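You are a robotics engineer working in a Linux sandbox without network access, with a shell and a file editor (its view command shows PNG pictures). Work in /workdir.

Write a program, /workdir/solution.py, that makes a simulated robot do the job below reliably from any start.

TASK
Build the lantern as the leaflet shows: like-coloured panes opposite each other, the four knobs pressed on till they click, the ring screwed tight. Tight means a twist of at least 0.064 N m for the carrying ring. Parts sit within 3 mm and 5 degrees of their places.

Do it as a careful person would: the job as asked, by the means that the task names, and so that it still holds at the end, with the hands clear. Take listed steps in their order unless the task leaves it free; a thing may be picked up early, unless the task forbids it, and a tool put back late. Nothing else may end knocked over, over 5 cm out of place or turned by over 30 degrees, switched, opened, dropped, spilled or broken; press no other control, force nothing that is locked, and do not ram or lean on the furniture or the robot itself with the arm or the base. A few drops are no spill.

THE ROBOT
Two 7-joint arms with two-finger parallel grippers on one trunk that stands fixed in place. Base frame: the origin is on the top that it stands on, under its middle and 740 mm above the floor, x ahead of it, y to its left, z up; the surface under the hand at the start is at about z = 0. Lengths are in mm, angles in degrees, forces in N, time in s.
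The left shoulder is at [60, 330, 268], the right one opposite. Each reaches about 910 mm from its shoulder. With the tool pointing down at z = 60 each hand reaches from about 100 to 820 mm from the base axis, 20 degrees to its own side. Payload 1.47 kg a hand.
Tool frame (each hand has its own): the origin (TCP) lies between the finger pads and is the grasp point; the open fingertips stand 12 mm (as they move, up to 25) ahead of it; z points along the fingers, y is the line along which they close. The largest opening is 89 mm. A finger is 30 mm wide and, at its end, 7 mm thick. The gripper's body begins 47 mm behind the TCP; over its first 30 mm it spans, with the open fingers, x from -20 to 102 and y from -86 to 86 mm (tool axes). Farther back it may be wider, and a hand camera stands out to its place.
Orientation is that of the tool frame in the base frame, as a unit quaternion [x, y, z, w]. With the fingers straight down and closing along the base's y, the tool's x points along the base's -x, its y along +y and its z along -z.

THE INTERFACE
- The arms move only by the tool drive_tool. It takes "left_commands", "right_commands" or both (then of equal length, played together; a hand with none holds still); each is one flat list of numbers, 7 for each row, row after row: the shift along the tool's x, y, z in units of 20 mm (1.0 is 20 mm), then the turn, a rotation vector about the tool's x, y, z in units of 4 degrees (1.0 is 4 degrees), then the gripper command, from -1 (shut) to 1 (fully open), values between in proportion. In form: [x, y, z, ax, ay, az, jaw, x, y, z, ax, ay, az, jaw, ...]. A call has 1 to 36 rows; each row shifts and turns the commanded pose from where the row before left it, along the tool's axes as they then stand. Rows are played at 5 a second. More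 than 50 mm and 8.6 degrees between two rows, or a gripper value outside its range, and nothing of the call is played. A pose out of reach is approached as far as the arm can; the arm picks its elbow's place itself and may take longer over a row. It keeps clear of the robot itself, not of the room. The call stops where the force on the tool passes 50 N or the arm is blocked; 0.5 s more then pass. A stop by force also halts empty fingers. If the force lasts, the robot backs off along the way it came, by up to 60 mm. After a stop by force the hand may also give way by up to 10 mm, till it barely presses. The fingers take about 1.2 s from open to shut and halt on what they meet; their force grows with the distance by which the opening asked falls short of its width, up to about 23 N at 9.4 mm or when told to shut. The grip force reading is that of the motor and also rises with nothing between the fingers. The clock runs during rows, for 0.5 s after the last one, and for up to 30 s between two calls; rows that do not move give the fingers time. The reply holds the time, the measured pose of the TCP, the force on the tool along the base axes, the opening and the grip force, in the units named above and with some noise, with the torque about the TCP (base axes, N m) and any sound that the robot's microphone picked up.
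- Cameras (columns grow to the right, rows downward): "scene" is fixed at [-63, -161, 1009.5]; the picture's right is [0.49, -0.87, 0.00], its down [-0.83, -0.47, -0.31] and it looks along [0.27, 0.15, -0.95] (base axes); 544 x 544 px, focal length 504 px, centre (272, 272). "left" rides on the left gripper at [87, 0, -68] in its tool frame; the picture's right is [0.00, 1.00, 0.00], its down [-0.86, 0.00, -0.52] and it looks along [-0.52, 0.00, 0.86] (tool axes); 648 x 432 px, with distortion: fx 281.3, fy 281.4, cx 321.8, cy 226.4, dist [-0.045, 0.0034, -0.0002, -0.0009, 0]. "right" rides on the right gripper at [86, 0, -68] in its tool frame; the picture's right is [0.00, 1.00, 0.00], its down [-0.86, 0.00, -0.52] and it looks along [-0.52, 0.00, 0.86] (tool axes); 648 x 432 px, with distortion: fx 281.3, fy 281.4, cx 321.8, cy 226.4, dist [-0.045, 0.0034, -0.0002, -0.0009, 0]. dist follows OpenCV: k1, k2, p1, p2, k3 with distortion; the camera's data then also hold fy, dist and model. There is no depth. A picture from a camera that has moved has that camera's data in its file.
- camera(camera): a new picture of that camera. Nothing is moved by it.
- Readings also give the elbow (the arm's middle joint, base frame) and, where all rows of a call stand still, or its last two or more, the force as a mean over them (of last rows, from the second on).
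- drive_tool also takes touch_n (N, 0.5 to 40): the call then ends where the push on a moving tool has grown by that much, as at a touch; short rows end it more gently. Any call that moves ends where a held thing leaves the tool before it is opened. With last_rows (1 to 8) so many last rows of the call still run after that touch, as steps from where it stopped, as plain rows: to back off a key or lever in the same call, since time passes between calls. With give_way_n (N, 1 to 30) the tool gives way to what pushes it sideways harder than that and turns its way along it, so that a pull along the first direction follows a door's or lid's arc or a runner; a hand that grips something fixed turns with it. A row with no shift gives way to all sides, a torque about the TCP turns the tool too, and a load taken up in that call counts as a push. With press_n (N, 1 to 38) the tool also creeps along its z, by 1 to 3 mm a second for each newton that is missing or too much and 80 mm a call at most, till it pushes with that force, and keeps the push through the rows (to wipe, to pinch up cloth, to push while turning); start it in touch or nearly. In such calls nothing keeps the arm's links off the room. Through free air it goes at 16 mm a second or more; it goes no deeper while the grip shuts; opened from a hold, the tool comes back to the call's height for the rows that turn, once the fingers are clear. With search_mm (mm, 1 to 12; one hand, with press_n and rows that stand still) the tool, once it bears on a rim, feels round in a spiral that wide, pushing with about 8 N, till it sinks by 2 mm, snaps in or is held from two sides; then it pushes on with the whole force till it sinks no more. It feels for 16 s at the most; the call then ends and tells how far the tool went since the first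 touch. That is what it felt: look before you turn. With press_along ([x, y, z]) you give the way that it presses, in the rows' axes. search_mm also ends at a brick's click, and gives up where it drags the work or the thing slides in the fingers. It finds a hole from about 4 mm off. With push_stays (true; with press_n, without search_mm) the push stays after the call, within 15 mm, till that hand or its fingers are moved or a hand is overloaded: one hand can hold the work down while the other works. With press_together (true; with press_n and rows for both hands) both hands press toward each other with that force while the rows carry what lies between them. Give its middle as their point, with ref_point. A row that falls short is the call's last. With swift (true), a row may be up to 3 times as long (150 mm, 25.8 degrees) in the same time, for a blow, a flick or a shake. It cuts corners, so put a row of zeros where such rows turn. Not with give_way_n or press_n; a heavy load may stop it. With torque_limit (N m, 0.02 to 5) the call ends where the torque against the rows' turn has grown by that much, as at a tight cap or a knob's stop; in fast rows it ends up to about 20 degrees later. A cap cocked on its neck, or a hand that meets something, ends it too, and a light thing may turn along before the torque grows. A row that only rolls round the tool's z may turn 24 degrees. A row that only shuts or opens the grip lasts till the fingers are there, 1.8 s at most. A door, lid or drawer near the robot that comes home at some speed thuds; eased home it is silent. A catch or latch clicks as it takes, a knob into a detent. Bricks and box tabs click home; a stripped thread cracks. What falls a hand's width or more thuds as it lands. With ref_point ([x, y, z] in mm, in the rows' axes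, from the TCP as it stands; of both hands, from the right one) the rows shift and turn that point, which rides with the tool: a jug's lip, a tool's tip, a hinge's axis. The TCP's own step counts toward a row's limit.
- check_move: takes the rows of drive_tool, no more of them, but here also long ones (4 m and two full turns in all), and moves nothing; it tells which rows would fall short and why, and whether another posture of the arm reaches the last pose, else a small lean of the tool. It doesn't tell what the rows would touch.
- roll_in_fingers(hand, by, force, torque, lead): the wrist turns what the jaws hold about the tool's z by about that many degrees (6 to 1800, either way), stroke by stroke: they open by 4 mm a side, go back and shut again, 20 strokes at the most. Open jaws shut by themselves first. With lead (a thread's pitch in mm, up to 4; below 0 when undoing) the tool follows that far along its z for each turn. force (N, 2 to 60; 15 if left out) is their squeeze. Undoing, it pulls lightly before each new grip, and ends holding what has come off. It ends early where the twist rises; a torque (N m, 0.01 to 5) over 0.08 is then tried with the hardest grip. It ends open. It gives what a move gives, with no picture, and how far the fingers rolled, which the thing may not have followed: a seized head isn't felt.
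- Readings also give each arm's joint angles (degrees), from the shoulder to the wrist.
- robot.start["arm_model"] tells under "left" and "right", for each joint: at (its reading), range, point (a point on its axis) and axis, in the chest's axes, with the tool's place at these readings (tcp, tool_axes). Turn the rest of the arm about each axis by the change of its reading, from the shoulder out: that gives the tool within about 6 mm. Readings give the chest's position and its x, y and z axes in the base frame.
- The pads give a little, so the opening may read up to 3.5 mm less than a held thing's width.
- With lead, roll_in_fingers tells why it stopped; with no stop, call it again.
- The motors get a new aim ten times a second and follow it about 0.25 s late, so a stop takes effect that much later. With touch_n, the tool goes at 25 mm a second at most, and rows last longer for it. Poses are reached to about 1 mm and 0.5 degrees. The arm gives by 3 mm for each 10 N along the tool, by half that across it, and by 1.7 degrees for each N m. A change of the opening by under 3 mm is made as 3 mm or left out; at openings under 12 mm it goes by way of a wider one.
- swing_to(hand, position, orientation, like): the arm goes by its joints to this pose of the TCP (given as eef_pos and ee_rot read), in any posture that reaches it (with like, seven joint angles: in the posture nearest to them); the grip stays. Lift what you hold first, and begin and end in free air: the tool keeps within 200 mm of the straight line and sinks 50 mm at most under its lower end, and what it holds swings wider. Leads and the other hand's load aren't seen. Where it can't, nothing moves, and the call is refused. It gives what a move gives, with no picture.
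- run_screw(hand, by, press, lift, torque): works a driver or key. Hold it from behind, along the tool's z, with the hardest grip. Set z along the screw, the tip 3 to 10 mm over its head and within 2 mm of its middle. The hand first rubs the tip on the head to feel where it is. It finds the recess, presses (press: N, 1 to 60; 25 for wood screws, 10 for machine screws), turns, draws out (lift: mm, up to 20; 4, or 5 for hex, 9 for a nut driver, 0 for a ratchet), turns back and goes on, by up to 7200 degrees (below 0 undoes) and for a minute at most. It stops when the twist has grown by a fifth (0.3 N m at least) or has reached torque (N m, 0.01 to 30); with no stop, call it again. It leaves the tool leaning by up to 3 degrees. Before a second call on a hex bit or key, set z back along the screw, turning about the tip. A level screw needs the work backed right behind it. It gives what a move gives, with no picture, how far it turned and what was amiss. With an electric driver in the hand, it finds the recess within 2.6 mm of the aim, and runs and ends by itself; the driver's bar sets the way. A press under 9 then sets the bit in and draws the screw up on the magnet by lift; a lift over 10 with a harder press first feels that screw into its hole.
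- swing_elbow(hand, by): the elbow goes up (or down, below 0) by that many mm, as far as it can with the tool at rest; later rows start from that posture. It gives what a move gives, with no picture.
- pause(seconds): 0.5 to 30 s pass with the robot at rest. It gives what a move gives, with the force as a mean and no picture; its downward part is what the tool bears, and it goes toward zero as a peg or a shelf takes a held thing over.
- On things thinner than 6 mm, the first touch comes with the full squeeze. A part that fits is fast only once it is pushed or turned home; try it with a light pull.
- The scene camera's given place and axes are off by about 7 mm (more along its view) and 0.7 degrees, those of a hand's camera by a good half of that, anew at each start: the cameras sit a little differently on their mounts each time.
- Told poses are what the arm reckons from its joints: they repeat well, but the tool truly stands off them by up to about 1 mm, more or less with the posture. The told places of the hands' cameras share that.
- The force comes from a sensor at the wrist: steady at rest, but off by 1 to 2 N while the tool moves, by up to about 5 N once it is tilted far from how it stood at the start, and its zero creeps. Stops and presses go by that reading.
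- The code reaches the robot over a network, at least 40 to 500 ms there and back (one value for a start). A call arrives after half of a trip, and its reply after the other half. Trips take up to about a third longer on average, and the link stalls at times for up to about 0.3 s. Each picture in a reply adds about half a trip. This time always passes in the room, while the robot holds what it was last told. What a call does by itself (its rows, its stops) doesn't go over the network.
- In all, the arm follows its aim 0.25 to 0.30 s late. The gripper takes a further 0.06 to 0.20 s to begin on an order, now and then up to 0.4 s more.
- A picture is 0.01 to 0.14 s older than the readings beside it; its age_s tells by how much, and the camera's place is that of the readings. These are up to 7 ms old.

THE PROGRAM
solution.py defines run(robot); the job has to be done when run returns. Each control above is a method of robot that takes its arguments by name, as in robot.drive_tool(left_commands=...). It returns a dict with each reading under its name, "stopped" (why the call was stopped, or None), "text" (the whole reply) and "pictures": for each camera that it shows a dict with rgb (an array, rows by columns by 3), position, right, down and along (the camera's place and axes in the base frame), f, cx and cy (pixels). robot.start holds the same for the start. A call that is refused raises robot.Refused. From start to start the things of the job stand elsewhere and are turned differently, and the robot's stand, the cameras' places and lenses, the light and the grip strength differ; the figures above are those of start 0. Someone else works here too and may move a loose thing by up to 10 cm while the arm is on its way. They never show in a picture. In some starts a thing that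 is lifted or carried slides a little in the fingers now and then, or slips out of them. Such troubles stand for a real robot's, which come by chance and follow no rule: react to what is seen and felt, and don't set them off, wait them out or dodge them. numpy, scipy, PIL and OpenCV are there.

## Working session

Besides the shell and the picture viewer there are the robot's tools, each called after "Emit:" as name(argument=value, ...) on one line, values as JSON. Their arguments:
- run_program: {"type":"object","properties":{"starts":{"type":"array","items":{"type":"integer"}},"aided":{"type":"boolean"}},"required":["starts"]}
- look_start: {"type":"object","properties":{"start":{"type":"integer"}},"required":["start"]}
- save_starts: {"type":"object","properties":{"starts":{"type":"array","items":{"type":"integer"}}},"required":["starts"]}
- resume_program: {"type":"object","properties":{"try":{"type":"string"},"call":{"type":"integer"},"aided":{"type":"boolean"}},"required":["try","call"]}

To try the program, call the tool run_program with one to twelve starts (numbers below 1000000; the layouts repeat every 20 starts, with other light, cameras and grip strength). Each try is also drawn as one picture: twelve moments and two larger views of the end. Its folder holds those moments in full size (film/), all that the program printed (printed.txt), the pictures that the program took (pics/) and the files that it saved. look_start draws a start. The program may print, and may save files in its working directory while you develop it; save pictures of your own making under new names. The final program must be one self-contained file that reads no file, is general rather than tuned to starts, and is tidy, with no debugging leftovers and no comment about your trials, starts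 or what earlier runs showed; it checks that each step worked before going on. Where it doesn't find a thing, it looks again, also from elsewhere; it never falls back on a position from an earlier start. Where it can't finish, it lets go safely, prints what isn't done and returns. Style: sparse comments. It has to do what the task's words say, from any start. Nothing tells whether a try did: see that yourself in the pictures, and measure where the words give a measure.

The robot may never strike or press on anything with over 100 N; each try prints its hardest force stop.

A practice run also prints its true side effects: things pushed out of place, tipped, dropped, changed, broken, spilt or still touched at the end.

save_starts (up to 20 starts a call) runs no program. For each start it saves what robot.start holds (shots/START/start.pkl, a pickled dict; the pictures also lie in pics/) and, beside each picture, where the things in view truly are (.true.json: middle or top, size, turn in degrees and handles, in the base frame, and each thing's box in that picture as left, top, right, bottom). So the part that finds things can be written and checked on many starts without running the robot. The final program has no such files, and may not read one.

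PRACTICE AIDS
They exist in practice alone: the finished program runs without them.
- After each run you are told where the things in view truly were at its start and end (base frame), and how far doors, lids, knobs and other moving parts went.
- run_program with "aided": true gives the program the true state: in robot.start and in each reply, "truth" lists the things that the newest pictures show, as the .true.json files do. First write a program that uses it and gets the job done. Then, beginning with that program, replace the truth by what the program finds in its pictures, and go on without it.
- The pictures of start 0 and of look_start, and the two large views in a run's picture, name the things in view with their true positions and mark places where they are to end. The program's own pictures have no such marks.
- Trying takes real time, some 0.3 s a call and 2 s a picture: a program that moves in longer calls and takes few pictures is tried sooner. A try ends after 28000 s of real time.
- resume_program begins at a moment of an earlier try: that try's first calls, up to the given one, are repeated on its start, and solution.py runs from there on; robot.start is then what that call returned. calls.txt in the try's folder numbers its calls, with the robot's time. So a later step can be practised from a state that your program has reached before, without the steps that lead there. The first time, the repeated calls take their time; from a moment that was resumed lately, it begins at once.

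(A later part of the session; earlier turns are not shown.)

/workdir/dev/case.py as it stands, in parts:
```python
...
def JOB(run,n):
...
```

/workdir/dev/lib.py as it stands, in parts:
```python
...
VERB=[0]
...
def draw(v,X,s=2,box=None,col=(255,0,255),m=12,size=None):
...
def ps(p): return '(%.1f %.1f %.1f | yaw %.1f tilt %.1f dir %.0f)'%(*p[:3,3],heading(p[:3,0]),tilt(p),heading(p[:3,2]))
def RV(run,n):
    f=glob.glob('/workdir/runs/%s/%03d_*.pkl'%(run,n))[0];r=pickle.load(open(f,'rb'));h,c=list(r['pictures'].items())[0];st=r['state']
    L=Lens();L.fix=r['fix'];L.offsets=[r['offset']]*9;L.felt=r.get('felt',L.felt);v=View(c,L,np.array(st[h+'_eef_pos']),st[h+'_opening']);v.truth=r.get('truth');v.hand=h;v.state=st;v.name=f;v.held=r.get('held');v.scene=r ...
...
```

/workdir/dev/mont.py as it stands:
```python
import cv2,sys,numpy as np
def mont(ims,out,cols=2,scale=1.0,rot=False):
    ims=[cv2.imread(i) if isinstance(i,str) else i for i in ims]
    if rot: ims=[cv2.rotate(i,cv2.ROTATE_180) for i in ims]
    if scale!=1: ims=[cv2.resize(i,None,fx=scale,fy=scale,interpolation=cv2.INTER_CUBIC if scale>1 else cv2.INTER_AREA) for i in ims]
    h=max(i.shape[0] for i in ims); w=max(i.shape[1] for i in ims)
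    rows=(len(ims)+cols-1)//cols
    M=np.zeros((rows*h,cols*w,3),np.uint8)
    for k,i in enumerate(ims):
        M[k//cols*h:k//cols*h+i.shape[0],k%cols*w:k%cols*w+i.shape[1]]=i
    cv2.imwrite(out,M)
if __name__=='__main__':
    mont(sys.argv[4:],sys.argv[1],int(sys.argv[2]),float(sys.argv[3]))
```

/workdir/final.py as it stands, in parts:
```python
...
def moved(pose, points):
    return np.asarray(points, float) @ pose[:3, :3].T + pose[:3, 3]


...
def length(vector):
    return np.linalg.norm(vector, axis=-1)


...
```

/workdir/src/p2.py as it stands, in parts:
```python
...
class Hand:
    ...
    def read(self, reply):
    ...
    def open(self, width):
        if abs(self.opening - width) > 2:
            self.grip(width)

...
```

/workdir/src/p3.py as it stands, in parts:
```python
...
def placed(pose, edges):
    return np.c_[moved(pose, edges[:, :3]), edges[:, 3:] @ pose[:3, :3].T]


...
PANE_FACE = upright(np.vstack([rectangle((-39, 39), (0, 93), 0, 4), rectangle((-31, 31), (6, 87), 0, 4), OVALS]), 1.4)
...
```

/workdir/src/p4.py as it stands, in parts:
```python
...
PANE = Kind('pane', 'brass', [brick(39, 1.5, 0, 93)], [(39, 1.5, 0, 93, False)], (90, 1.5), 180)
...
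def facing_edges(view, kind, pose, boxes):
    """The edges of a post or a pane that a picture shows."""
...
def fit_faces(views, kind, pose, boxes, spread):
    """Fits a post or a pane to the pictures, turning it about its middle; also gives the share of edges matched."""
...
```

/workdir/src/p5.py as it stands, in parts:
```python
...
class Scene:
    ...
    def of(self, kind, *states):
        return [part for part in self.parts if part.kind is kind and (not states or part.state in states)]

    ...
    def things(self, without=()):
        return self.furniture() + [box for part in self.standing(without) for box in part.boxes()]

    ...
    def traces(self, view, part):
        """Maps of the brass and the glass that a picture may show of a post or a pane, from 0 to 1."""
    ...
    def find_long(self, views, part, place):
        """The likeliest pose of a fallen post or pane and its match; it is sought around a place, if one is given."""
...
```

```bash
cd /workdir; awk '/STEP fetch pane @570/{f=1} f' runs/028_start206/log.txt | cut -c1-180 | grep -v "view$" | head -120; cat dev/sh.py
```

```text
STEP fetch pane @570
 route right cost 5.3 (380.8 151.2 38.2 | yaw 105.0 tilt 152.0 dir -165) [ 49.  47.   1.  49.  15. 107. -54.]
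  581.0 l [387.8  66.7 212. ] e [-0.2  0.8  0. ] F [-0.5 -0.2  0. ] Tz -0.01 op 88.7 
  583.6 l [251.1 539.7 400.3] e [ 1.1 -0.3  0.3] F [-0.4 -0.7  0. ] Tz 0.0 op 88.7 {'swing': [-17.0, -38.0, -19.0, 120.0, -11.0, 97.0, -153.0]}
  586.5 r [380.6 151.5 222.6] e [-0.2  0.3 -0.1] F [ 0.  -0.5 -0.4] Tz -0.03 op 32.9 {'swing': [49.0, 47.0, 1.0, 49.0, 15.0, 107.0, -54.0]}
  588.2 r [380.8 151.4 222.5] e [ 0.   0.2 -0.2] F [-0.2 -0.7 -0.6] Tz -0.04 op 0.0 
  590.1 r [380.5 150.3  88.1] e [-0.3 -0.9 -0.1] F [-0.3 -0.9 -0.7] Tz -0.06 op 0.0 
  push pane [386.7  65.8  20.7] [ 19.4 -72.4   0. ]
  591.1 r [380.5 150.7  70.9] e [-0.3 -0.5  0.2] F [ 0.  -0.5 -0.4] Tz -0.02 op 0.0 
  593.9 r [380.5 150.8  37.5] e [-0.3 -0.4 -0.7] F [-0.2 -0.6 -0.5] Tz -0.02 op 0.0 {'touch_n': 3}
  594.8 r [380.6 150.9  37.9] e [-0.2 -0.3 -0.3] F [ 0.  -0.6 -0.3] Tz -0.03 op 0.0 
  600.4 r [400.5  78.2  38.1] e [ 0.3 -0.5 -0.1] F [ 0.1 -0.5 -0.5] Tz -0.05 op 0.0 {'touch_n': 7}
  602.0 r [380.7 150.6  38.4] e [-0.1 -0.6  0.2] F [-0.1 -0.5 -0.4] Tz -0.02 op 0.0 
STEP search pane @584
 route right cost 0.5 (406.4 30.8 207.2 | yaw 90.0 tilt 172.0 dir 90) [ 44.   2.   0. 117.   7.  55. -50.]
  604.3 r [380.4 150.8  87.6] e [-0.4 -0.4 -0.6] F [-0.4 -1.  -0.7] Tz -0.05 op 0.0 
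  605.7 r [380.6 151.2 223.2] e [-0.2  0.   0.5] F [-0.2 -0.5 -0.8] Tz -0.01 op 0.0 
  607.9 r [406.3  30.5 217.1] e [-0.1 -0.3 -0.1] F [ 0.3  0.4 -0.3] Tz 0.0 op 0.0 {'swing': [44.0, 2.0, 0.0, 117.0, 7.0, 55.0, -50.0]}
  610.0 r [406.5  30.3 217.1] e [ 0.1 -0.5 -0.1] F [-0.1  0.2 -0.3] Tz 0.0 op 88.7 
  611.0 r [407.2  30.6 207.3] e [ 0.8 -0.2  0.1] F [ 0.   0.3 -0.5] Tz 0.0 op 88.7 
 route right cost 0.8 (368.5 -7.2 207.2 | yaw 180.0 tilt 172.0 dir 180) [  44.    1.    0.  117.    6.   68. -139.]
  614.6 r [367.8  -6.6 207.4] e [-0.7  0.6  0.2] F [ 0.  -0.1 -0.4] Tz 0.0 op 88.7 
 route right cost 1.1 (444.4 -7.2 207.2 | yaw -0.0 tilt 172.0 dir -0) [ 42.   2.  -0. 118.  -7.  54.  46.]
  615.6 r [368.4  -7.7 216.8] e [-0.1 -0.5 -0.4] F [-0.1 -0.1 -0.3] Tz 0.0 op 88.7 
  620.0 r [445.   -7.6 217.7] e [ 0.6 -0.4  0.5] F [-0.1  0.3 -0.5] Tz 0.01 op 88.7 {'swing': [42.0, 2.0, -0.0, 118.0, -7.0, 54.0, 46.0]}
  621.1 r [444.2  -6.8 207. ] e [-0.2  0.4 -0.2] F [ 0.2  0.3 -0.5] Tz -0.01 op 88.7 
  found pane (393.8 59.3 18.9 | yaw 154.7 tilt 89.9 dir -115) matched 0.78
 route right cost 0.6 (372.9 18.2 114.2 | yaw -45.0 tilt 172.0 dir -45) [ 51.   1.   0. 118.  -9.  62. 101.]
  628.0 r [373.3  18.8 113.7] e [ 0.4  0.6 -0.5] F [-0.2  0.2 -0.2] Tz 0.01 op 88.7 
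 route right cost 1.0 (373.9 15.8 114.2 | yaw 90.0 tilt 172.0 dir 90) [ 46.  -3.  -0. 125.   7.  53. -48.]
  629.4 r [371.7  17.9 211.9] e [-1.2 -0.3 -0.1] F [-0.2  0.2 -0.7] Tz 0.01 op 88.7 
  633.1 r [374.4  16.  211.9] e [ 0.5  0.2 -0.1] F [ 0.   0.1 -0.1] Tz 0.0 op 88.7 {'swing': [46.0, -3.0, -0.0, 125.0, 7.0, 53.0, -48.0]}
  634.9 r [374.1  15.  114.1] e [ 0.2 -0.8 -0.1] F [-0.2  0.1 -0.6] Tz 0.0 op 88.7 
  found pane (393.7 59.3 18.1 | yaw 154.8 tilt 89.9 dir -115) matched 0.79
  loose pane at [373.9  17.2  18.2] tilt 90 dir 65
STEP fetch pane @584
 route right cost 11.6 (369.0 3.5 33.9 | yaw -115.2 tilt 174.6 dir 156) [ 46.  -1.  -1. 119.   6.  64. 158.]
  642.6 r [372.9  15.9 212. ] e [-1.   0.1  0. ] F [ 0.   0.  -0.5] Tz 0.0 op 88.7 
  647.5 r [369.2   3.4 218.8] e [ 0.2 -0.1 -0.2] F [-0.1 -0.2 -0.2] Tz 0.0 op 88.7 {'swing': [46.0, -1.0, -1.0, 119.0, 6.0, 64.0, 158.0]}
  649.4 r [368.7   3.8  88.3] e [-0.3  0.3 -0.6] F [ 0.   0.2 -0.3] Tz 0.01 op 88.7 
  650.2 r [368.8   3.7  88.7] e [-0.2  0.2 -0.2] F [ 0.1  0.3 -0.2] Tz 0.01 op 88.7 
  651.3 r [368.8   3.9  69.7] e [-0.2  0.4  0.1] F [ 0.   0.3 -0.3] Tz 0.01 op 88.7 
  653.9 r [368.3   3.5  30.9] e [-0.5 -0.1 -0.3] F [ 0.   0.3 -0.4] Tz 0.01 op 88.7 {'touch_n': 5}
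  655.6 r [368.3   3.9  32.1] e [-0.5  0.3  0.9] F [-0.2 -0.2 -0.1] Tz 0.01 op 78.1 
  656.4 r [368.3   3.9  32.1] e [-0.5  0.3  0.9] F [-0.2 -0.2 -0.2] Tz 0.0 op 78.1 
  658.0 r [368.5   3.9  54.9] e [-0.4  0.4  0.6] F [-0.2  0.  -1.1] Tz 0.0 op 78.1 
  659.5 r [368.9   3.5  89.4] e [-0.1  0.   0.5] F [ 0.1 -0.2 -0.8] Tz 0.0 op 78.1 
STEP hand_over right pane @584
  pic 067_cross_pane
  load pane [-0.1 -0.   1.3] [ 0.5 -0.1 -0. ] q 0.68
  held pane at [373.4  17.3  74.7] tilt 90 dir 65
 route right cost -1.4 (411.1 -18.8 230.2 | yaw -88.6 tilt 127.9 dir 38) [ 30. -39.  23. 165.  43.   1. 115.]
  665.8 r [367.9 -53.4 272.5] e [ 0.2 -0.4 -0.8] F [ 0.1  0.4 -1. ] Tz -0.05 op 30.0  stopped in row 9 (right hand): the held thing left the tool
FAILED the pane slipped 
STEP search pane @584
 route right cost 0.6 (403.6 -61.4 207.2 | yaw -45.0 tilt 172.0 dir -45) [ 42.  -6.   0. 126.  -9.  60.  91.]
  672.8 r [403.4 -61.4 207.3] e [-0.2  0.   0.1] F [-0.3  0.3 -0.4] Tz 0.0 op 0.0 
  675.1 r [403.7 -61.2 207.3] e [0.1 0.2 0.1] F [ 0.  -0.1 -0.6] Tz 0.01 op 88.7 
 route right cost 1.5 (403.6 -7.7 207.2 | yaw 45.0 tilt 172.0 dir 45) [ 43.  -5.  -0. 126.   0.  50.  -2.]
  678.7 r [404.5  -7.8 207.3] e [ 0.9 -0.1  0.1] F [-0.1  0.  -0.6] Tz 0.01 op 88.7 
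 route right cost 2.9 (338.8 -34.6 207.2 | yaw 180.0 tilt 172.0 dir 180) [  44.   -7.   -0.  125.    6.   67. -139.]
  679.8 r [402.8  -7.9 216.8] e [-0.8 -0.2 -0.4] F [-0.4  0.  -0.5] Tz 0.0 op 88.7 
  683.3 r [339.1 -34.5 217.7] e [0.3 0.1 0.5] F [ 0.   0.1 -0.6] Tz 0.01 op 88.7 {'swing': [44.0, -7.0, -0.0, 125.0, 6.0, 67.0, -139.0]}
  684.4 r [339.  -34.8 207.2] e [ 0.2 -0.2 -0. ] F [ 0.1 -0.4 -0.2] Tz 0.01 op 88.7 
  found pane (458.3 92.2 13.8 | yaw -167.6 tilt 92.3 dir -78) matched 0.73
 route right cost 0.6 (469.2 46.7 107.2 | yaw 180.0 tilt 172.0 dir 180) [  40.   22.    0.   89.    5.   74. -141.]
  691.7 r [469.1  46.9 107.2] e [-0.1  0.2  0. ] F [-0.3 -0.3 -0.7] Tz 0.0 op 88.7 
 route right cost 1.0 (467.8 45.3 107.2 | yaw 90.0 tilt 172.0 dir 90) [ 40.  13.   0. 105.   7.  57. -53.]
  695.3 r [468.9  45.  108. ] e [ 1.1 -0.3  0.8] F [-0.2  0.1 -0.4] Tz 0.0 op 88.7 
  found pane (458.7 92.2 13.1 | yaw -167.7 tilt 92.3 dir -78) matched 0.64
  loose pane at [468.3  46.7  11.2] tilt 88 dir 102
STEP fetch pane @584
 route right cost 2.2 (493.2 120.8 25.8 | yaw 165.0 tilt 180.0 dir -15) [  46.   32.    0.   74.   -0.   74. -119.]
  705.0 r [493.2 120.6  75.4] e [-0.  -0.2 -0.4] F [-0.3  0.1 -0.3] Tz -0.01 op 88.7 
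  707.0 r [492.9 120.5  75.1] e [-0.3 -0.3 -0.7] F [-0.2  0.  -0.3] Tz 0.0 op 0.0 
  push pane [468.3  46.7  11.2] [-10.3 -38.6   0. ]
  708.0 r [493.3 120.4  57.9] e [ 0.1 -0.4 -0.4] F [ 0.1 -0.2 -0.1] Tz 0.01 op 0.0 
  710.8 r [493.3 120.   24.7] e [ 0.1 -0.8 -1.1] F [-0.1  0.1 -0.3] Tz 0.01 op 0.0 {'touch_n': 3}
  711.6 r [493.3 119.9  24.7] e [ 0.1 -0.9 -1.1] F [-0.2  0.1 -0.2] Tz 0.01 op 0.0 
  715.0 r [483.1  80.7  25.1] e [ 0.2 -1.4 -0.7] F [-0.1  0.4 -0.4] Tz 0.01 op 0.0 {'touch_n': 7}
  716.2 r [493.2 119.   25.2] e [-0.  -1.8 -0.6] F [ 0.1 -0.5 -0.2] Tz 0.0 op 0.0 
STEP search pane @584
 route right cost 0.4 (420.2 6.6 207.2 | yaw 180.0 tilt 172.0 dir 180) [  41.   10.    0.  106.    6.   71. -141.]
  718.5 r [493.1 119.3  75.1] e [-0.1 -1.5 -0.7] F [-0.2  0.  -0.5] Tz 0.0 op 0.0 
  720.0 r [492.5 119.7 221.7] e [-0.7 -1.1 -0.6] F [-0.3 -0.5  0. ] Tz 0.01 op 0.0 
  721.5 r [419.8   5.9 217.4] e [-0.4 -0.7  0.2] F [-0.4 -0.7 -0.4] Tz -0.01 op 0.0 {'swing': [41.0, 10.0, 0.0, 106.0, 6.0, 71.0, -141.0]}
  723.6 r [420.5   6.8 217.1] e [ 0.3  0.2 -0.1] F [-0.2 -0.4 -0.5] Tz 0.01 op 88.7 
  724.6 r [419.8   6.2 207.3] e [-0.4 -0.4  0.1] F [ 0.1 -0.1 -0.2] Tz 0.01 op 88.7 
 route right cost 0.7 (458.1 44.6 207.2 | yaw 90.0 tilt 172.0 dir 90) [ 41.  11.   0. 106.   7.  57. -53.]
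  728.2 r [458.5  45.5 207.5] e [0.4 0.9 0.3] F [ 0.  -0.1 -0.6] Tz 0.01 op 88.7 
 route right cost 1.7 (496.1 6.6 207.2 | yaw -0.0 tilt 172.0 dir -0) [ 40.  11.  -0. 106.  -6.  56.  43.]
  731.8 r [496.3   5.4 207.1] e [ 0.2 -1.2 -0.1] F [-0.5  0.  -0.4] Tz 0.01 op 88.7 
  found pane (463.6 -24.5 11.8 | yaw 3.8 tilt 89.0 dir 94) matched 0.75
 route right cost 0.3 (459.3 21.9 107.9 | yaw -0.0 tilt 172.0 dir -0) [ 43.   8.  -0. 111.  -7.  55.  47.]
  738.2 r [459.   22.5 107.8] e [-0.3  0.6 -0.1] F [-0.1  0.1 -0.1] Tz 0.02 op 88.7 
 route right cost 1.1 (460.7 23.3 107.9 | yaw -90.0 tilt 172.0 dir -90) [ 44.  17.  -0.  97.  -6.  72. 136.]
  741.8 r [461.8  24.  108.5] e [1.1 0.7 0.6] F [ 0.2  0.1 -0.4] Tz 0.02 op 88.7 
  found pane (463.8 -24.5 11.7 | yaw 3.8 tilt 89.2 dir 94) matched 0.77
  loose pane at [460.8  21.9  12.3] tilt 89 dir 94
STEP fetch pane @584
 route left cost 3.7 (489.1 -45.0 26.7 | yaw -165.0 tilt 166.0 dir 105) [  44.   31.   -0.   74.   -7.   87. -120.]
  748.7 r [459.5  23.3 211.2] e [-1.2 -0.  -0.8] F [-0.3 -0.4 -0.8] Tz 0.01 op 88.7 
  755.0 r [ 249.9 -540.1  399.7] e [-0.1 -0.1 -0.3] F [ 0.1 -0.4 -0.2] Tz 0.02 op 88.7 {'swing': [-17.0, -38.0, -19.0, 120.0, -11.0, 97.0, -153.0]}
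  758.0 l [490.1 -43.9 222.7] e [ 1.   1.1 -0.5] F [-0.8 -0.8 -0.1] Tz -0.04 op 88.7 {'swing': [44.0, 31.0, -0.0, 74.0, -7.0, 87.0, -120.0]}
  760.8 l [489.3 -44.9 222.7] e [ 0.2  0.1 -0.5] F [-0.8 -0.7 -0.2] Tz -0.03 op 0.0 
  762.7 l [489.1 -45.1  76.8] e [-0.  -0.1  0.1] F [-0.7 -0.6  0. ] Tz -0.03 op 0.0 
  push pane [460.8  21.9  12.3] [-10.4  38.6   0. ]
  763.7 l [488.7 -44.9  58.6] e [-0.4  0.1 -0.6] F [-0.6 -0.3  0.5] Tz -0.03 op 0.0 
  766.5 l [489.1 -44.8  26.3] e [-0.   0.2 -0.4] F [-0.8 -0.6  0.3] Tz -0.04 op 0.0 {'touch_n': 3}
  767.3 l [489.1 -44.9  26.6] e [-0.   0.1 -0.1] F [-0.9 -0.4  0.4] Tz -0.04 op 0.0 
  770.7 l [478.9  -5.5  26.4] e [ 0.1  0.8 -0.3] F [-0.6 -0.9  1.4] Tz -0.04 op 0.0 {'touch_n': 7}
  772.0 l [489.2 -44.5  26.7] e [ 0.1  0.5 -0. ] F [-0.8 -0.5  0.5] Tz -0.04 op 0.0 
STEP search pane @772
 route left cost 0.4 (423.8 34.5 207.2 | yaw -135.0 tilt 172.0 dir -135) [  36.    1.    0.  117.    9.   63. -104.]
  774.1 l [488.7 -44.3  76.5] e [-0.4  0.7 -0.2] F [-1.4 -0.5  0.7] Tz -0.06 op 0.0 
  775.7 l [488.7 -44.8 223.9] e [-0.4  0.2  0.7] F [-1.1 -0.5  0.9] Tz -0.05 op 0.0 
  777.4 l [424.2  34.8 217.4] e [0.4 0.3 0.2] F [-0.6 -0.9  0.1] Tz -0.01 op 0.0 {'swing': [36.0, 1.0, 0.0, 117.0, 9.0, 63.0, -104.0]}
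  779.5 l [424.3  34.5 217.1] e [ 0.5  0.  -0.1] F [-0.9 -0.6  0. ] Tz 0.0 op 88.7 
  780.5 l [423.8  35.  207.3] e [0.  0.5 0.1] F [-1.3 -0.6  0.1] Tz 0.01 op 88.7 
 route left cost 1.1 (477.5 34.5 207.2 | yaw -45.0 tilt 172.0 dir -45) [ 35.   3.   0. 117.   2.  52. -11.]
# python3 dev/sh.py RUN n1 n2 ... -> pics/m.png
import sys;sys.path.insert(0,'/workdir/dev')
from lib import *
a=sys.argv[1:];run=None;ims=[]
for x in a:
    if 'start' in x: run=x;continue
    v=RV(run,int(x));im=v.rgb[:,:,::-1].copy();cv2.putText(im,run[4:]+' '+os.path.basename(v.name)[:-4],(4,14),0,.5,(0,255,255),1);ims.append(im)
while len(ims)%2 and len(ims)>1: ims.append(ims[0]*0)
cv2.imwrite('/workdir/pics/m.png',np.vstack([np.hstack(ims[i:i+2]) for i in range(0,len(ims),2)]))
```

```bash
cd /workdir; ls runs/028_start206/*.pkl | xargs -n1 basename | tr '\n' ' ' | cut -c700-1500; echo; ls runs/028_start205/*.pkl | xargs -n1 basename | tr '\n' ' ' | cut -c900-1500; python3 dev/sh.py 028_start206 60 82 028_start205 61 64; cat dev/case.py dev/lib.py
```

```text
l 046_grab_post.pkl 047_over_post.pkl 048_done_post.pkl 049_over_pane.pkl 050_done_pane.pkl 051_over_pane.pkl 052_done_pane.pkl 053_view.pkl 054_view.pkl 055_over_pane.pkl 056_done_pane.pkl 057_view.pkl 058_view.pkl 059_view.pkl 060_view.pkl 061_view.pkl 062_view.pkl 063_view.pkl 064_view.pkl 065_view.pkl 066_view.pkl 067_cross_pane.pkl 068_view.pkl 069_view.pkl 070_view.pkl 071_view.pkl 072_view.pkl 073_view.pkl 074_view.pkl 075_view.pkl 076_view.pkl 077_view.pkl 078_view.pkl 079_view.pkl 080_view.pkl 081_view.pkl 082_view.pkl 083_view.pkl 084_view.pkl 085_view.pkl 086_view.pkl 087_view.pkl 088_view.pkl 089_view.pkl 090_view.pkl 091_view.pkl 092_view.pkl 093_view.pkl 094_view.pkl 095_view.pkl 096_view.pkl 097_view.pkl 098_view.pkl 099_view.pkl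 100_view.pkl 101_view.pkl 102_view.pkl 103_vie

pane.pkl 059_done_pane.pkl 060_view.pkl 061_view.pkl 062_view.pkl 063_view.pkl 064_sweep.pkl 065_sweep.pkl 066_sweep.pkl 067_sweep.pkl 068_sweep.pkl 069_sweep.pkl 070_sweep.pkl 071_sweep.pkl 072_sweep.pkl 073_sweep.pkl 074_sweep.pkl 075_sweep.pkl 076_view.pkl 077_view.pkl 078_over_pane.pkl 079_over_pane.pkl 080_done_pane.pkl 081_sweep.pkl 082_sweep.pkl 083_sweep.pkl 084_sweep.pkl 085_sweep.pkl 086_sweep.pkl 087_sweep.pkl 088_sweep.pkl 089_sweep.pkl 090_view.pkl 091_view.pkl 092_sweep.pkl 093_sweep.pkl 094_sweep.pkl 095_sweep.pkl 096_sweep.pkl 097_sweep.pkl 098_sweep.pkl 099_sweep.pkl 100_sweep.
exec(open('/workdir/dev/lib.py').read())
SCENE=[None]
def JOB(run,n):
    v=RV(run,n);k=int(run.split('start')[1])
    class RB:
        start=pickle.load(open('/workdir/shots/%d/start.pkl'%(k%20),'rb'))
        class Refused(Exception): pass
    J=Job(RB);S=SC(v);J.scene.tray,J.scene.leaflet,J.scene.parts=S.tray,S.leaflet,S.parts
    J.plinth=S.of(PLINTH)[0];J.site=J.plinth.pose;J.surveyed=True;J.v=v
    return J
import pickle,glob,sys,time,re,os
sys.path.insert(0,'/workdir/dev')
from mont import mont
for _f in sorted(glob.glob('/workdir/src/p*.py')): exec(compile(open(_f).read(),_f,'exec'))
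VERB=[0]
def tlog(*a): pass
def log(*a):
    if VERB[0]: print(*a)
np.set_printoptions(suppress=True,linewidth=170,precision=2)
def LV(n,lenses):
    r=pickle.load(open(n if n.endswith('.pkl') else '/workdir/runs/'+n+'.pkl','rb'));h,c=list(r['pictures'].items())[0]
    st=r['state'];v=View(c,lenses.setdefault(h,Lens()),np.array(st[h+'_eef_pos']),st[h+'_opening']);v.truth=r.get('truth');v.hand=h;v.state=st;v.name=n;return v
def draw(v,X,s=2,box=None,col=(255,0,255),m=12,size=None):
    uv=v.project(np.asarray(X)[:,:3]);im=v.rgb[:,:,::-1]
    if box is None: box=(0,0,im.shape[1],im.shape[0])
    if box=='auto':
        lo=np.clip(uv.min(0)-m,0,[640,424]).astype(int);hi=np.maximum((uv.max(0)+m).astype(int),lo+8);box=(*lo,*hi)
    im=np.ascontiguousarray(im[box[1]:box[3],box[0]:box[2]])
    if size: s=size/max(im.shape[:2])
    im=cv2.resize(im,None,fx=s,fy=s,interpolation=cv2.INTER_CUBIC)
    for u in ((uv-box[:2]+.5)*s-.5).clip(-99,3000): cv2.circle(im,(int(u[0]*16),int(u[1]*16)),12,col,-1,cv2.LINE_AA,4)
    return im
def cut(v,o,a,b,ar,br,s=10,step=5,gamma=.8):
    i=np.arange(ar[0],ar[1],1/s);j=np.arange(br[1],br[0],-1/s)
    X=np.array(o,float)+i[None,:,None]*np.array(a,float)+j[:,None,None]*np.array(b,float)
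    uv=v.project(X).astype(np.float32)
    im=cv2.remap(v.rgb[:,:,::-1].copy(),uv[...,0],uv[...,1],cv2.INTER_CUBIC)
    im=(255*(im/255.)**gamma).astype(np.uint8);ov=im.copy()
    for x in range(-(-ar[0]//step)*step,ar[1],step):
        X=int((x-ar[0])*s);cv2.line(ov,(X,0),(X,im.shape[0]),(255,255,0),1);cv2.putText(im,str(x),(X+2,12),0,.38,(0,255,255),1)
    for y in range(-(-br[0]//step)*step,br[1],step):
        Y=int((br[1]-y)*s);cv2.line(ov,(0,Y),(im.shape[1],Y),(255,255,0),1);cv2.putText(im,str(y),(2,Y-2),0,.38,(0,255,255),1)
    return cv2.addWeighted(im,.75,ov,.25,0)
def TT(v,k): return [t for t in v.truth if k in t['name']]
def tpose(t): return flat(*t['centre'][:2],t['foot_top_z'][0],t['yaw'])
def ps(p): return '(%.1f %.1f %.1f | yaw %.1f tilt %.1f dir %.0f)'%(*p[:3,3],heading(p[:3,0]),tilt(p),heading(p[:3,2]))
def RV(run,n):
    f=glob.glob('/workdir/runs/%s/%03d_*.pkl'%(run,n))[0];r=pickle.load(open(f,'rb'));h,c=list(r['pictures'].items())[0];st=r['state']
    L=Lens();L.fix=r['fix'];L.offsets=[r['offset']]*9;L.felt=r.get('felt',L.felt);v=View(c,L,np.array(st[h+'_eef_pos']),st[h+'_opening']);v.truth=r.get('truth');v.hand=h;v.state=st;v.name=f;v.held=r.get('held');v.scene=r.get('scene');return v
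KINDS={k.name:k for k in (KNOB,RING,BURNER,POST,PANE,ROOF,PLINTH)}
def SC(v):
    S=Scene(FAKE);S.tray=v.scene['tray'];S.leaflet=v.scene['leaflet']
    for k,p,s,l,r in v.scene['parts']: S.parts.append(Part(KINDS[k],p,state=s));S.parts[-1].leaning=l;S.parts[-1].red=r
    return S
class _F:
    offering=False
    def __init__(s,n,y): s.name=n;s.base=np.array([60,y,268.])
FAKE=[_F('left',330),_F('right',-330)]
```

View /workdir/pics/m.png

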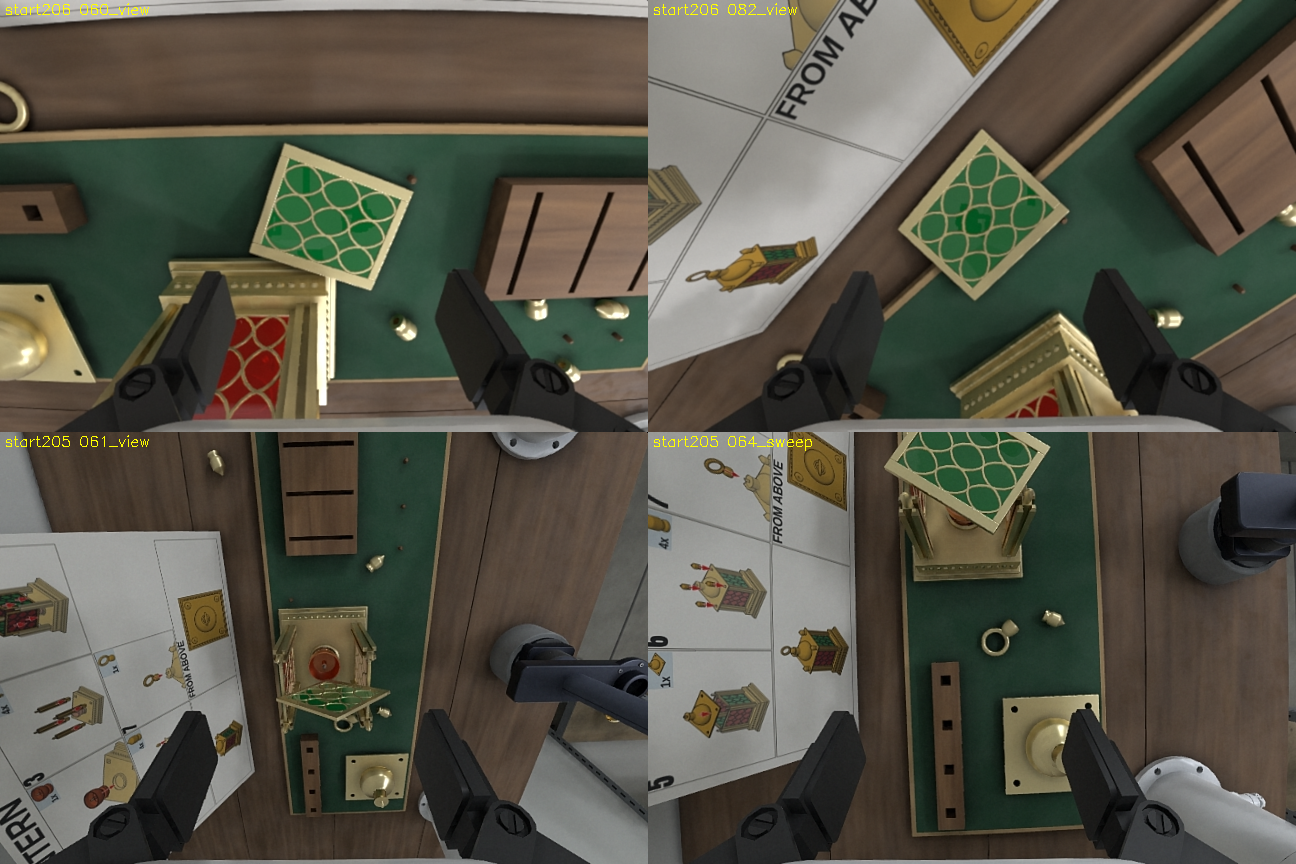

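```bash
cd /workdir; ls dev; cat dev/e_push.py; grep -l "resume\|pickle.load" dev/e_*.py; tail -3 runs/028_start205/calls.txt; grep -n "640\.\|64[0-9]\.[0-9]" runs/028_start205/calls.txt | head; df -h /workdir | tail -1; du -sh runs
```

```text
ba.py
base0.py
c0.pkl
c12.py
cal5.pkl
cal5b.pkl
case.py
dbg.py
e1.py
e10.py
e2.py
e3.py
e4.py
e5.py
e6.py
e7.py
e8.py
e9.py
e_drag.py
e_drop.py
e_lift.py
e_push.py
e_recover.py
fallen_pane.pkl
fallen_post.pkl
final.py
found.pkl
hunt.py
kin0.py
lg.sh
lib.py
lq.sh
mk.sh
mk39.py
mock.py
mont.py
mover.py
rep.py
res.py
sh.py
surv.pkl
surv.py
swr.py
t1.py
t10.py
t11.py
t12.py
t13.py
t14.py
t15.py
t16.py
t17.py
t18.py
t19.py
t2.py
t20.py
t21.py
t22.py
t23.py
t24.py
t25.py
t26.py
t27.py
t28.py
t29.py
t3.py
t30.py
t31.py
t32.py
t33.py
t34.py
t35.py
t36.py
t37.py
t38.py
t39.py
t4.py
t40.py
t41.py
t42.py
t43.py
t44.py
t45.py
t46.py
t47.py
t48.py
t49.py
t5.py
t50.py
t51.py
t52.py
t53.py
t54.py
t55.py
t56.py
t57.py
t58.py
t59.py
t6.py
t60.py
t61.py
t62.py
t63.py
t64.py
t65.py
t66.py
t67.py
t68.py
t69.py
t7.py
t70.py
t71.py
t8.py
t9.py
vis0.py
wrap0.py
x.py
zoom.py


def run(robot):
    job = Job(robot)
    job.survey()
    parts = job.scene.small_parts()
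    boxes = lambda p: job.scene.things([p]) + job.scene.ground()[:1] * (job.scene.level(p.middle) == 0)
    parts.sort(key=lambda p: min(b.distance(p.middle) for b in boxes(p)) - 30 * (p.kind is RING))
    for part in parts[:3]:
        try:
            log('STEP push', part.kind.name, part.middle)
            job.inspect(part)
            if part.kind is RING:
                job.failures = 0
            ok = job.push(part)
            log('  pushed', ok, 'expected', part.middle)
            if ok:
                job.search(part)
        except Failed as error:
            log('FAILED', error)
    job.finish()
1104 1938.3 s camera
1105 1951.9 s drive_tool
1106 1957.1 s swing_to
382:382 640.7 s swing_to
383:383 643.5 s pause
384:384 647.5 s swing_to
385:385 647.8 s check_move
948:948 1640.3 s check_move
949:949 1642.3 s drive_tool
950:950 1642.6 s camera
/dev/vda        252G   12G   71G  14% /
9.6G	runs
```

```bash
cd /workdir; cat dev/res.py; echo ------; cat dev/e_recover.py; echo -----; cat dev/e_drop.py; rm -rf runs/025_* runs/026_*; ls runs/028_start205 | grep -v pkl
```

```text
import glob
def restore(robot,run,n):
    J=Job(robot);K={k.name:k for k in (KNOB,RING,BURNER,POST,PANE,ROOF,PLINTH)};S=J.scene
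    for f in sorted(glob.glob('/workdir/runs/%s/*.pkl'%run))[:n]:
        r=pickle.load(open(f,'rb'));h=J.hands[list(r['pictures'])[0]=='right'];h.lens.fix=r['fix'];h.lens.offsets=[r['offset']]*9;h.lens.felt=r['felt']
    S.tray,S.leaflet=r['scene']['tray'],r['scene']['leaflet']
    for k,p,s,l,red in r['scene']['parts']:
        S.parts.append(Part(K[k],p,state=s));S.parts[-1].leaning=l;S.parts[-1].red=red
        if s=='held': h.part,h.held=S.parts[-1],r['held']
    J.plinth=S.of(PLINTH)[0];J.site=J.plinth.pose
    for h in J.hands:
        h.parked=abs(h.pose[1,3])>530
        if h.pose[2,3]<250: h.way_out=[raised(h.pose,20),raised(h.pose,300-h.pose[2,3])]
    return J
------

class Trial(Job):
    def drop(self, hand):
        log('DROP', hand.part.kind.name, ps(hand.pose @ hand.held))
        self.dropped[hand.part.kind] += 1
        hand.part.was_dropped = True
        hand.grip(hand.opening + 7)
        hand.grip(0)

    def wants(self, part):
        return part.kind in LONG and not hasattr(part, 'was_dropped') and self.dropped[part.kind] < 2 and len(self.scene.of(part.kind, 'fitted')) >= self.first[part.kind]

    def pick(self, part, routes, bound_for=None):
        Job.pick(self, part, routes, bound_for)
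        hand, u = self.loaded(), self.rng.random()
        if bound_for and self.wants(part) and u < 0.75:
            if u < 0.35:
                hand.go(shift(*self.rng.uniform(-4, 4, 2), self.rng.uniform(-15, 10)) @ hand.aim)
            else:
                hand.go(between(hand.aim, hand.way_out[0], self.rng.uniform(0.3, 1)))
                hand.go(shift(*(self.plinth.pose - hand.aim)[:2, 3] * self.rng.uniform(0.05, 0.3), 0) @ hand.aim)
            self.drop(hand)

    def lower(self, hand, goal, fit):
        if self.wants(hand.part):
            hand.go(shift(*self.rng.uniform(-25, 25, 2), 15) @ hand.aim)
            self.dropping = True
            self.drop(hand)
        Job.lower(self, hand, goal, fit)

def run(robot):
    job = Trial(robot)
    job.rng = np.random.default_rng(int(abs(robot.start['left_eef_pos'][1]) * 1000))
    job.dropped = {POST: 0, PANE: 0}
    job.first = {POST: job.rng.integers(3), PANE: job.rng.integers(3)}
    job.seats = job.seats[1:9]
    try:
        job.build()
    except Failed as error:
        print(f'Not done: {job.undone()} ({error}).')
    finally:
        job.finish()
-----

def until(job, done):
    for _ in range(30):
        if done(): return
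        step = job.next_step()
        log('STEP', step[0].__name__)
        try: step[0](*step[1:])
        except Failed as e:
            log('FAILED', e); job.shunned += [job.route] * bool(job.route)

def truth_of(view, name, near):
    T = [t for t in view.truth if name in t['name']]
    return min(T, key=lambda t: length(np.array(t['centre']) - near))

def run(robot):
    job = Job(robot)
    until(job, lambda: job.surveyed and job.plinth.state == 'fitted')
    rng = np.random.default_rng(int(abs(job.scene.tray[1, 3]) * 1000))
    seat = job.seats[1]
    job.fetch(seat); hand = job.loaded(); part = hand.part
    route = job.approach(easiest(seat_routes(job.scene, hand, POST, hand.held, job.plinth.pose @ seat.pose), 12))
    place = seat.pose @ turn(z=heading((inverse(job.plinth.pose @ seat.pose) @ route.goal @ hand.held)[:3, 0]))
    view = hand.look('over_post'); job.sight_load(hand, view); job.sight_lantern(hand, view)
    goal = job.plinth.pose @ place @ inverse(hand.held)
    hand.way_out.insert(0, raised(goal, 48))
    for k, (r, a) in enumerate(((2.2, 0), (2.2, 90), (3, 200), (3.5, 300), (4.5, rng.uniform(0, 360)))):
        off = goal @ shift(r * np.cos(np.radians(a)), r * np.sin(np.radians(a)))
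        hand.go(raised(off, 22), step=10, wait=1); rest = hand.force
        hand.go(raised(off, 10), step=2, touch_n=4)
        log('TRIAL', r, a, 'short %.1f' % (hand.pose[2, 3] - goal[2, 3]))
        if hand.stopped:
            hand.look('touch')
            hand.drive(hand.still(3), press_n=10, search_mm=(5, 8)[k % 2], press_along=(-UP @ hand.pose[:3, :3]).tolist())
            log('SEARCHED short %.1f' % (hand.pose[2, 3] - goal[2, 3]), (inverse(goal) @ hand.pose)[:2, 3], hand.force - rest)
            job.ease(hand, rest)
        short = hand.pose[2, 3] - goal[2, 3]
        hand.go(raised(hand.aim, 30 - short), step=5, wait=1)
        v = hand.look('after'); t = truth_of(v, 'post', hand.pose[:3, 3]); log('AFTER', t['tilt'], moved(v.tool @ hand.held, POST.middle) - t['centre'])
        if t['tilt'] > 3: break
    hand.go(raised(goal, 48)); hand.way_out.pop(0)
    for k, kind in enumerate((POST, PANE, POST, PANE)):
        try:
            if k:
                part = job.scene.of(kind, 'racked')[rng.integers(len(job.scene.of(kind, 'racked')))]
                job.pick(part, job.routes_to(part, fitting_grasps(part)), seat); hand = job.loaded()
                hand.go(shift(*rng.uniform(-6, 6, 2), rng.uniform(-25, 0) if k < 2 + rng.integers(2) else rng.uniform(0, 120)) @ hand.aim)
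            else:
                route = job.approach(easiest(seat_routes(job.scene, hand, POST, hand.held, part.home), 4))
                hand.go(shift(*rng.uniform(-6, 6, 2), rng.uniform(-20, 60)) @ hand.aim)
            part.lose(hand.pose @ hand.held); hand.part = None
            hand.grip(24); hand.go(raised(hand.aim, 30), wait=8)
            place = np.r_[part.middle[:2], 20]
            log('DROP', kind.name, part.middle)
            views = job.views_of(place, 3, 290)
            known = [p.middle for p in job.scene.of(kind, 'racked')] + getattr(job, 'fallen', [])
            T = [t for v in views for t in v.truth if kind.name in t['name'] and min(length(t['centre'] - m) for m in known) > 8]
            log('FELL', kind.name, views[0].name, T[:1])
            if T:
                job.fallen = getattr(job, 'fallen', []) + [np.array(T[0]['centre'])]
                job.views_of(np.array(T[0]['centre']), 2, 190)
        except Failed as e:
            log('FAILED', e)
    job.finish()
calls.txt
film
film.png
log.txt
pics
printed.txt
solution.py
```

```bash
cd /workdir; grep -A6 "  push pane" runs/028_start206/log.txt | cut -c1-150 | grep -v "STEP\|^--" | awk 'NR>21' | grep "push\|touch_n" | head -40; ls runs/028_start206/*.pkl | tail -1; python3 dev/sh.py 028_start206 150 151 028_start205 76 77
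```

```text
  821.5 l [474.3  18.5  30.7] e [ 0.7 -1.1  2.2] F [ 0.2 -2.6  3.7] Tz -0.05 op 0.0 {'touch_n': 7}
  push pane [453.1  82.4  13.3] [-10.3 -38.6   0. ]
  870.6 l [482.9 157.3  27.6] e [-0.5  0.1 -0.9] F [-0.5 -0.8  0.3] Tz 0.01 op 0.0 {'touch_n': 3}
  874.8 l [473.9 118.4  29.2] e [ 0.8 -0.1  0.7] F [0.8 0.  2.6] Tz 0.05 op 0.0 {'touch_n': 7}
  push pane [450.4  53.1  25.5] [-38.6 -10.4   0. ]
  925.2 r [503.   66.8  38.7] e [ 0.3 -0.3 -0. ] F [-0.3  0.4 -0.3] Tz -0.02 op 0.0 {'touch_n': 3}
  929.4 r [463.9  56.7  38.5] e [-0.1 -0.  -0.2] F [-0.3  0.5 -0.1] Tz -0.01 op 0.0 {'touch_n': 7}
  push pane [451.7  52.9  14. ] [-10.3 -38.6   0. ]
  1023.5 r [482.  127.7  28.1] e [-0.1  0.1 -0.4] F [-0.2 -0.2 -0.4] Tz 0.01 op 0.0 {'touch_n': 3}
  1027.8 r [472.4  89.1  30.4] e [0.6 0.1 1.9] F [1.1 1.4 3.2] Tz 0.03 op 0.0 {'touch_n': 7}
  push pane [447.   27.9  22.8] [-38.6 -10.4   0. ]
  1073.9 r [500.4  41.5  38.1] e [ 1.1 -0.5 -0.6] F [-0.1  0.5 -0.7] Tz -0.01 op 0.0 {'touch_n': 3}
  1078.2 r [461.2  31.2  38.5] e [ 0.5 -0.4 -0.2] F [-0.1  0.1 -0.6] Tz 0.0 op 0.0 {'touch_n': 7}
  push pane [447.1  28.1  22.5] [-38.6 -10.4   0. ]
  1135.6 l [499.7  42.8  37.8] e [ 0.3  0.7 -0.9] F [-0.5 -0.2  0.3] Tz 0.0 op 0.0 {'touch_n': 3}
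  1139.8 l [461.   31.6  38.2] e [ 0.3 -0.1 -0.5] F [-0.4 -0.5  1.3] Tz 0.01 op 0.0 {'touch_n': 7}
  push pane [445.7  28.3  22.6] [-38.6 -10.4   0. ]
  1185.6 l [498.3  42.1  38.7] e [ 0.3 -0.2 -0. ] F [-0.5  0.   0.3] Tz 0.0 op 0.0 {'touch_n': 3}
  1189.8 l [459.5  32.4  38.6] e [ 0.1  0.5 -0.1] F [-0.3 -0.3  0.4] Tz 0.0 op 0.0 {'touch_n': 7}
  push pane [445.8  28.3  22.5] [-38.6 -10.4   0. ]
  1236.4 l [497.9  41.5  39.3] e [-0.2 -0.9  0.6] F [-0.6 -0.4  0.5] Tz 0.01 op 0.0 {'touch_n': 3}
  1240.6 l [459.1  31.7  38.8] e [-0.4 -0.3  0.1] F [-0.3 -0.5  0.4] Tz 0.02 op 0.0 {'touch_n': 7}
  push pane [445.8  28.3  22.5] [-38.6 -10.4   0. ]
  1289.8 l [498.3  42.4  38.4] e [ 0.2  0.  -0.3] F [-0.9 -0.7  0.7] Tz 0.02 op 0.0 {'touch_n': 3}
  1294.1 l [459.3  32.3  38.4] e [-0.1  0.3 -0.3] F [ 0.  -0.8  1. ] Tz 0.01 op 0.0 {'touch_n': 7}
  push pane [445.9  28.4  22.6] [-38.6 -10.4   0. ]
  1344.2 l [498.7  41.9  37.6] e [ 0.5 -0.6 -1.1] F [-0.7 -0.3  0.4] Tz 0.01 op 0.0 {'touch_n': 3}
  1348.4 l [459.5  31.6  38.1] e [-0.  -0.5 -0.6] F [-0.3 -0.7  0.6] Tz 0.01 op 0.0 {'touch_n': 7}
  push pane [447.4  28.   22.4] [-38.6 -10.4   0. ]
  1399.5 r [500.   42.1  38.3] e [ 0.4  0.1 -0.4] F [-0.2  0.3 -0.9] Tz 0.0 op 0.0 {'touch_n': 3}
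  1403.7 r [460.9  31.5  38. ] e [-0.1 -0.1 -0.7] F [-0.3  0.1 -0.9] Tz -0.02 op 0.0 {'touch_n': 7}
  push pane [447.1  28.2  22.9] [-38.6 -10.4   0. ]
  1460.6 r [499.4  42.8  38.3] e [-0.   0.6 -0.4] F [-0.3  0.2 -0.6] Tz -0.02 op 0.0 {'touch_n': 3}
  1464.9 r [460.6  31.9  38. ] e [-0.2  0.1 -0.7] F [-0.3  0.2 -0.4] Tz 0.0 op 0.0 {'touch_n': 7}
  push pane [447.2  28.1  22.4] [-38.6 -10.4   0. ]
  1508.4 r [499.6  42.8  38.4] e [ 0.1  0.7 -0.3] F [ 0.2  0.5 -0.4] Tz 0.0 op 0.0 {'touch_n': 3}
  1512.7 r [460.7  32.5  38.1] e [-0.2  0.8 -0.6] F [ 0.1  0.1 -0.8] Tz -0.01 op 0.0 {'touch_n': 7}
  push pane [447.2  28.3  22.8] [-38.6 -10.4   0. ]
  1556.9 r [499.7  41.6  39.2] e [ 0.2 -0.7  0.5] F [-0.1  0.2 -0.5] Tz 0.01 op 0.0 {'touch_n': 3}
  1561.1 r [461.1  31.7  38.7] e [ 0.3 -0.3 -0. ] F [ 0.   0.2 -0.5] Tz 0.0 op 0.0 {'touch_n': 7}
runs/028_start206/157_view.pkl
```

View /workdir/pics/m.png

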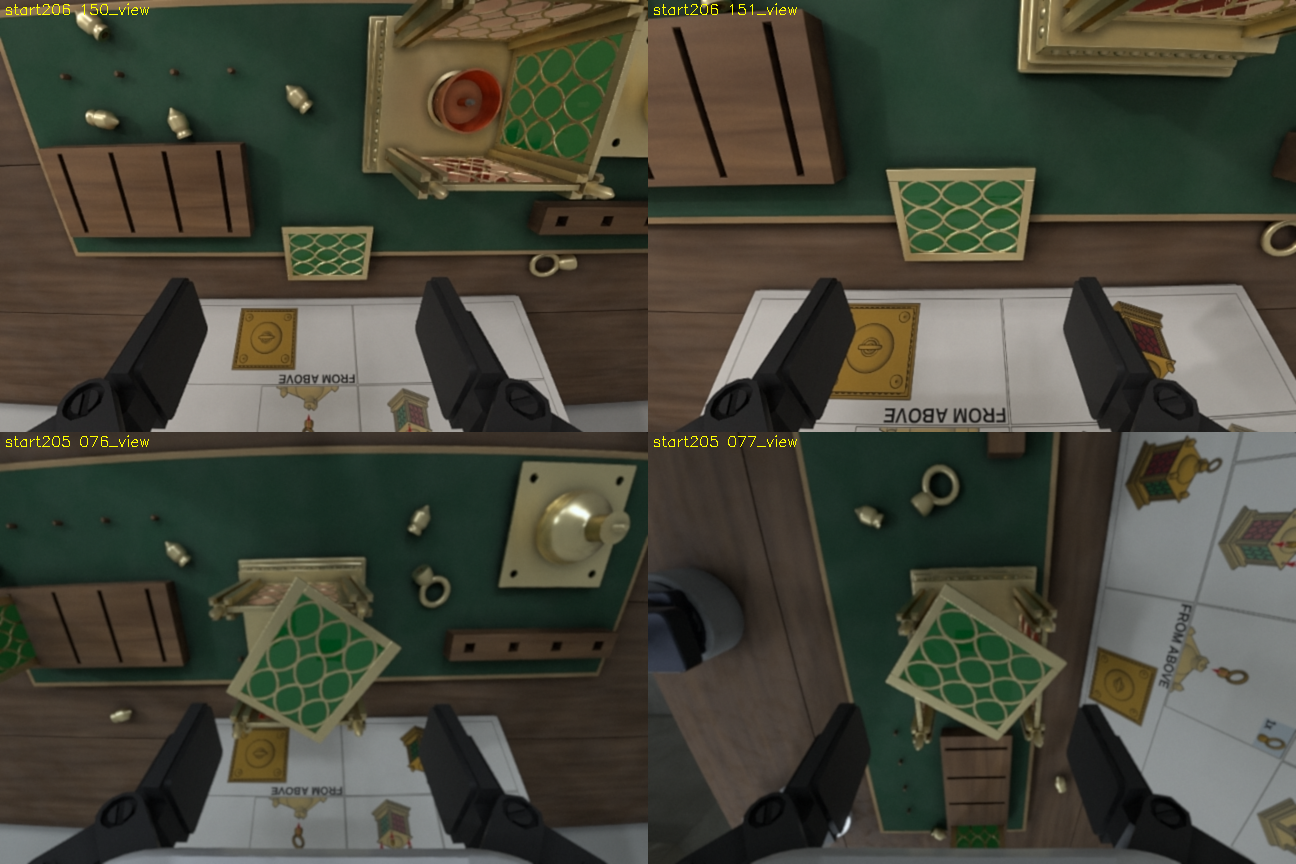

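```bash
cd /workdir; cat > dev/u1.py <<'EOF'
exec(open('/workdir/dev/case.py').read())
VERB[0]=1
run='028_start205'
J=JOB(run,76);S=J.scene
part=S.of(PANE,'lost')[0];print(ps(part.pose),part.red)
V=[RV(run,n) for n in range(64,78)]
pose,m=S.find_long(V,part,np.array([315,0,140.]))
ims=[]
for v in V[-2:]:
    ims.append(draw(v,placed(pose,PANE_FACE),s=1))
    t=S.traces(v,part);ims.append((np.dstack([t[...,0]*0,t[...,1],t[...,0]])*255).astype(np.uint8))
cv2.imwrite('/workdir/pics/m.png',np.vstack([np.hstack(ims[:2]),np.hstack(ims[2:])]))
for v in sorted(V,key=lambda v:length(v.origin-moved(pose,PANE.middle)))[:5]:
    print(v.name[-14:],length(v.origin-moved(pose,PANE.middle)),len(facing_edges(v,PANE,pose,S.things([part]))),fit_faces([v],PANE,pose,S.things([part]),[3,3,4,3,3,8])[1])
EOF
time python3 dev/u1.py
```

```text
(326.3 -2.7 209.5 | yaw 0.9 tilt 0.3 dir 137) False
  found pane (355.5 -31.3 141.2 | yaw 57.1 tilt 88.9 dir 147) matched 0.29
5/076_view.pkl 189.5915820594707 268 0.376865671641791
5/077_view.pkl 191.01073797283146 268 0.6417910447761194
/070_sweep.pkl 244.81434757917214 213 0.3568075117370892
/064_sweep.pkl 249.9372978620044 178 0.6853932584269663
/075_sweep.pkl 294.71252400084995 227 0.3656387665198238
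real	0m17.572s
user	0m20.504s
sys	0m0.:00s
```

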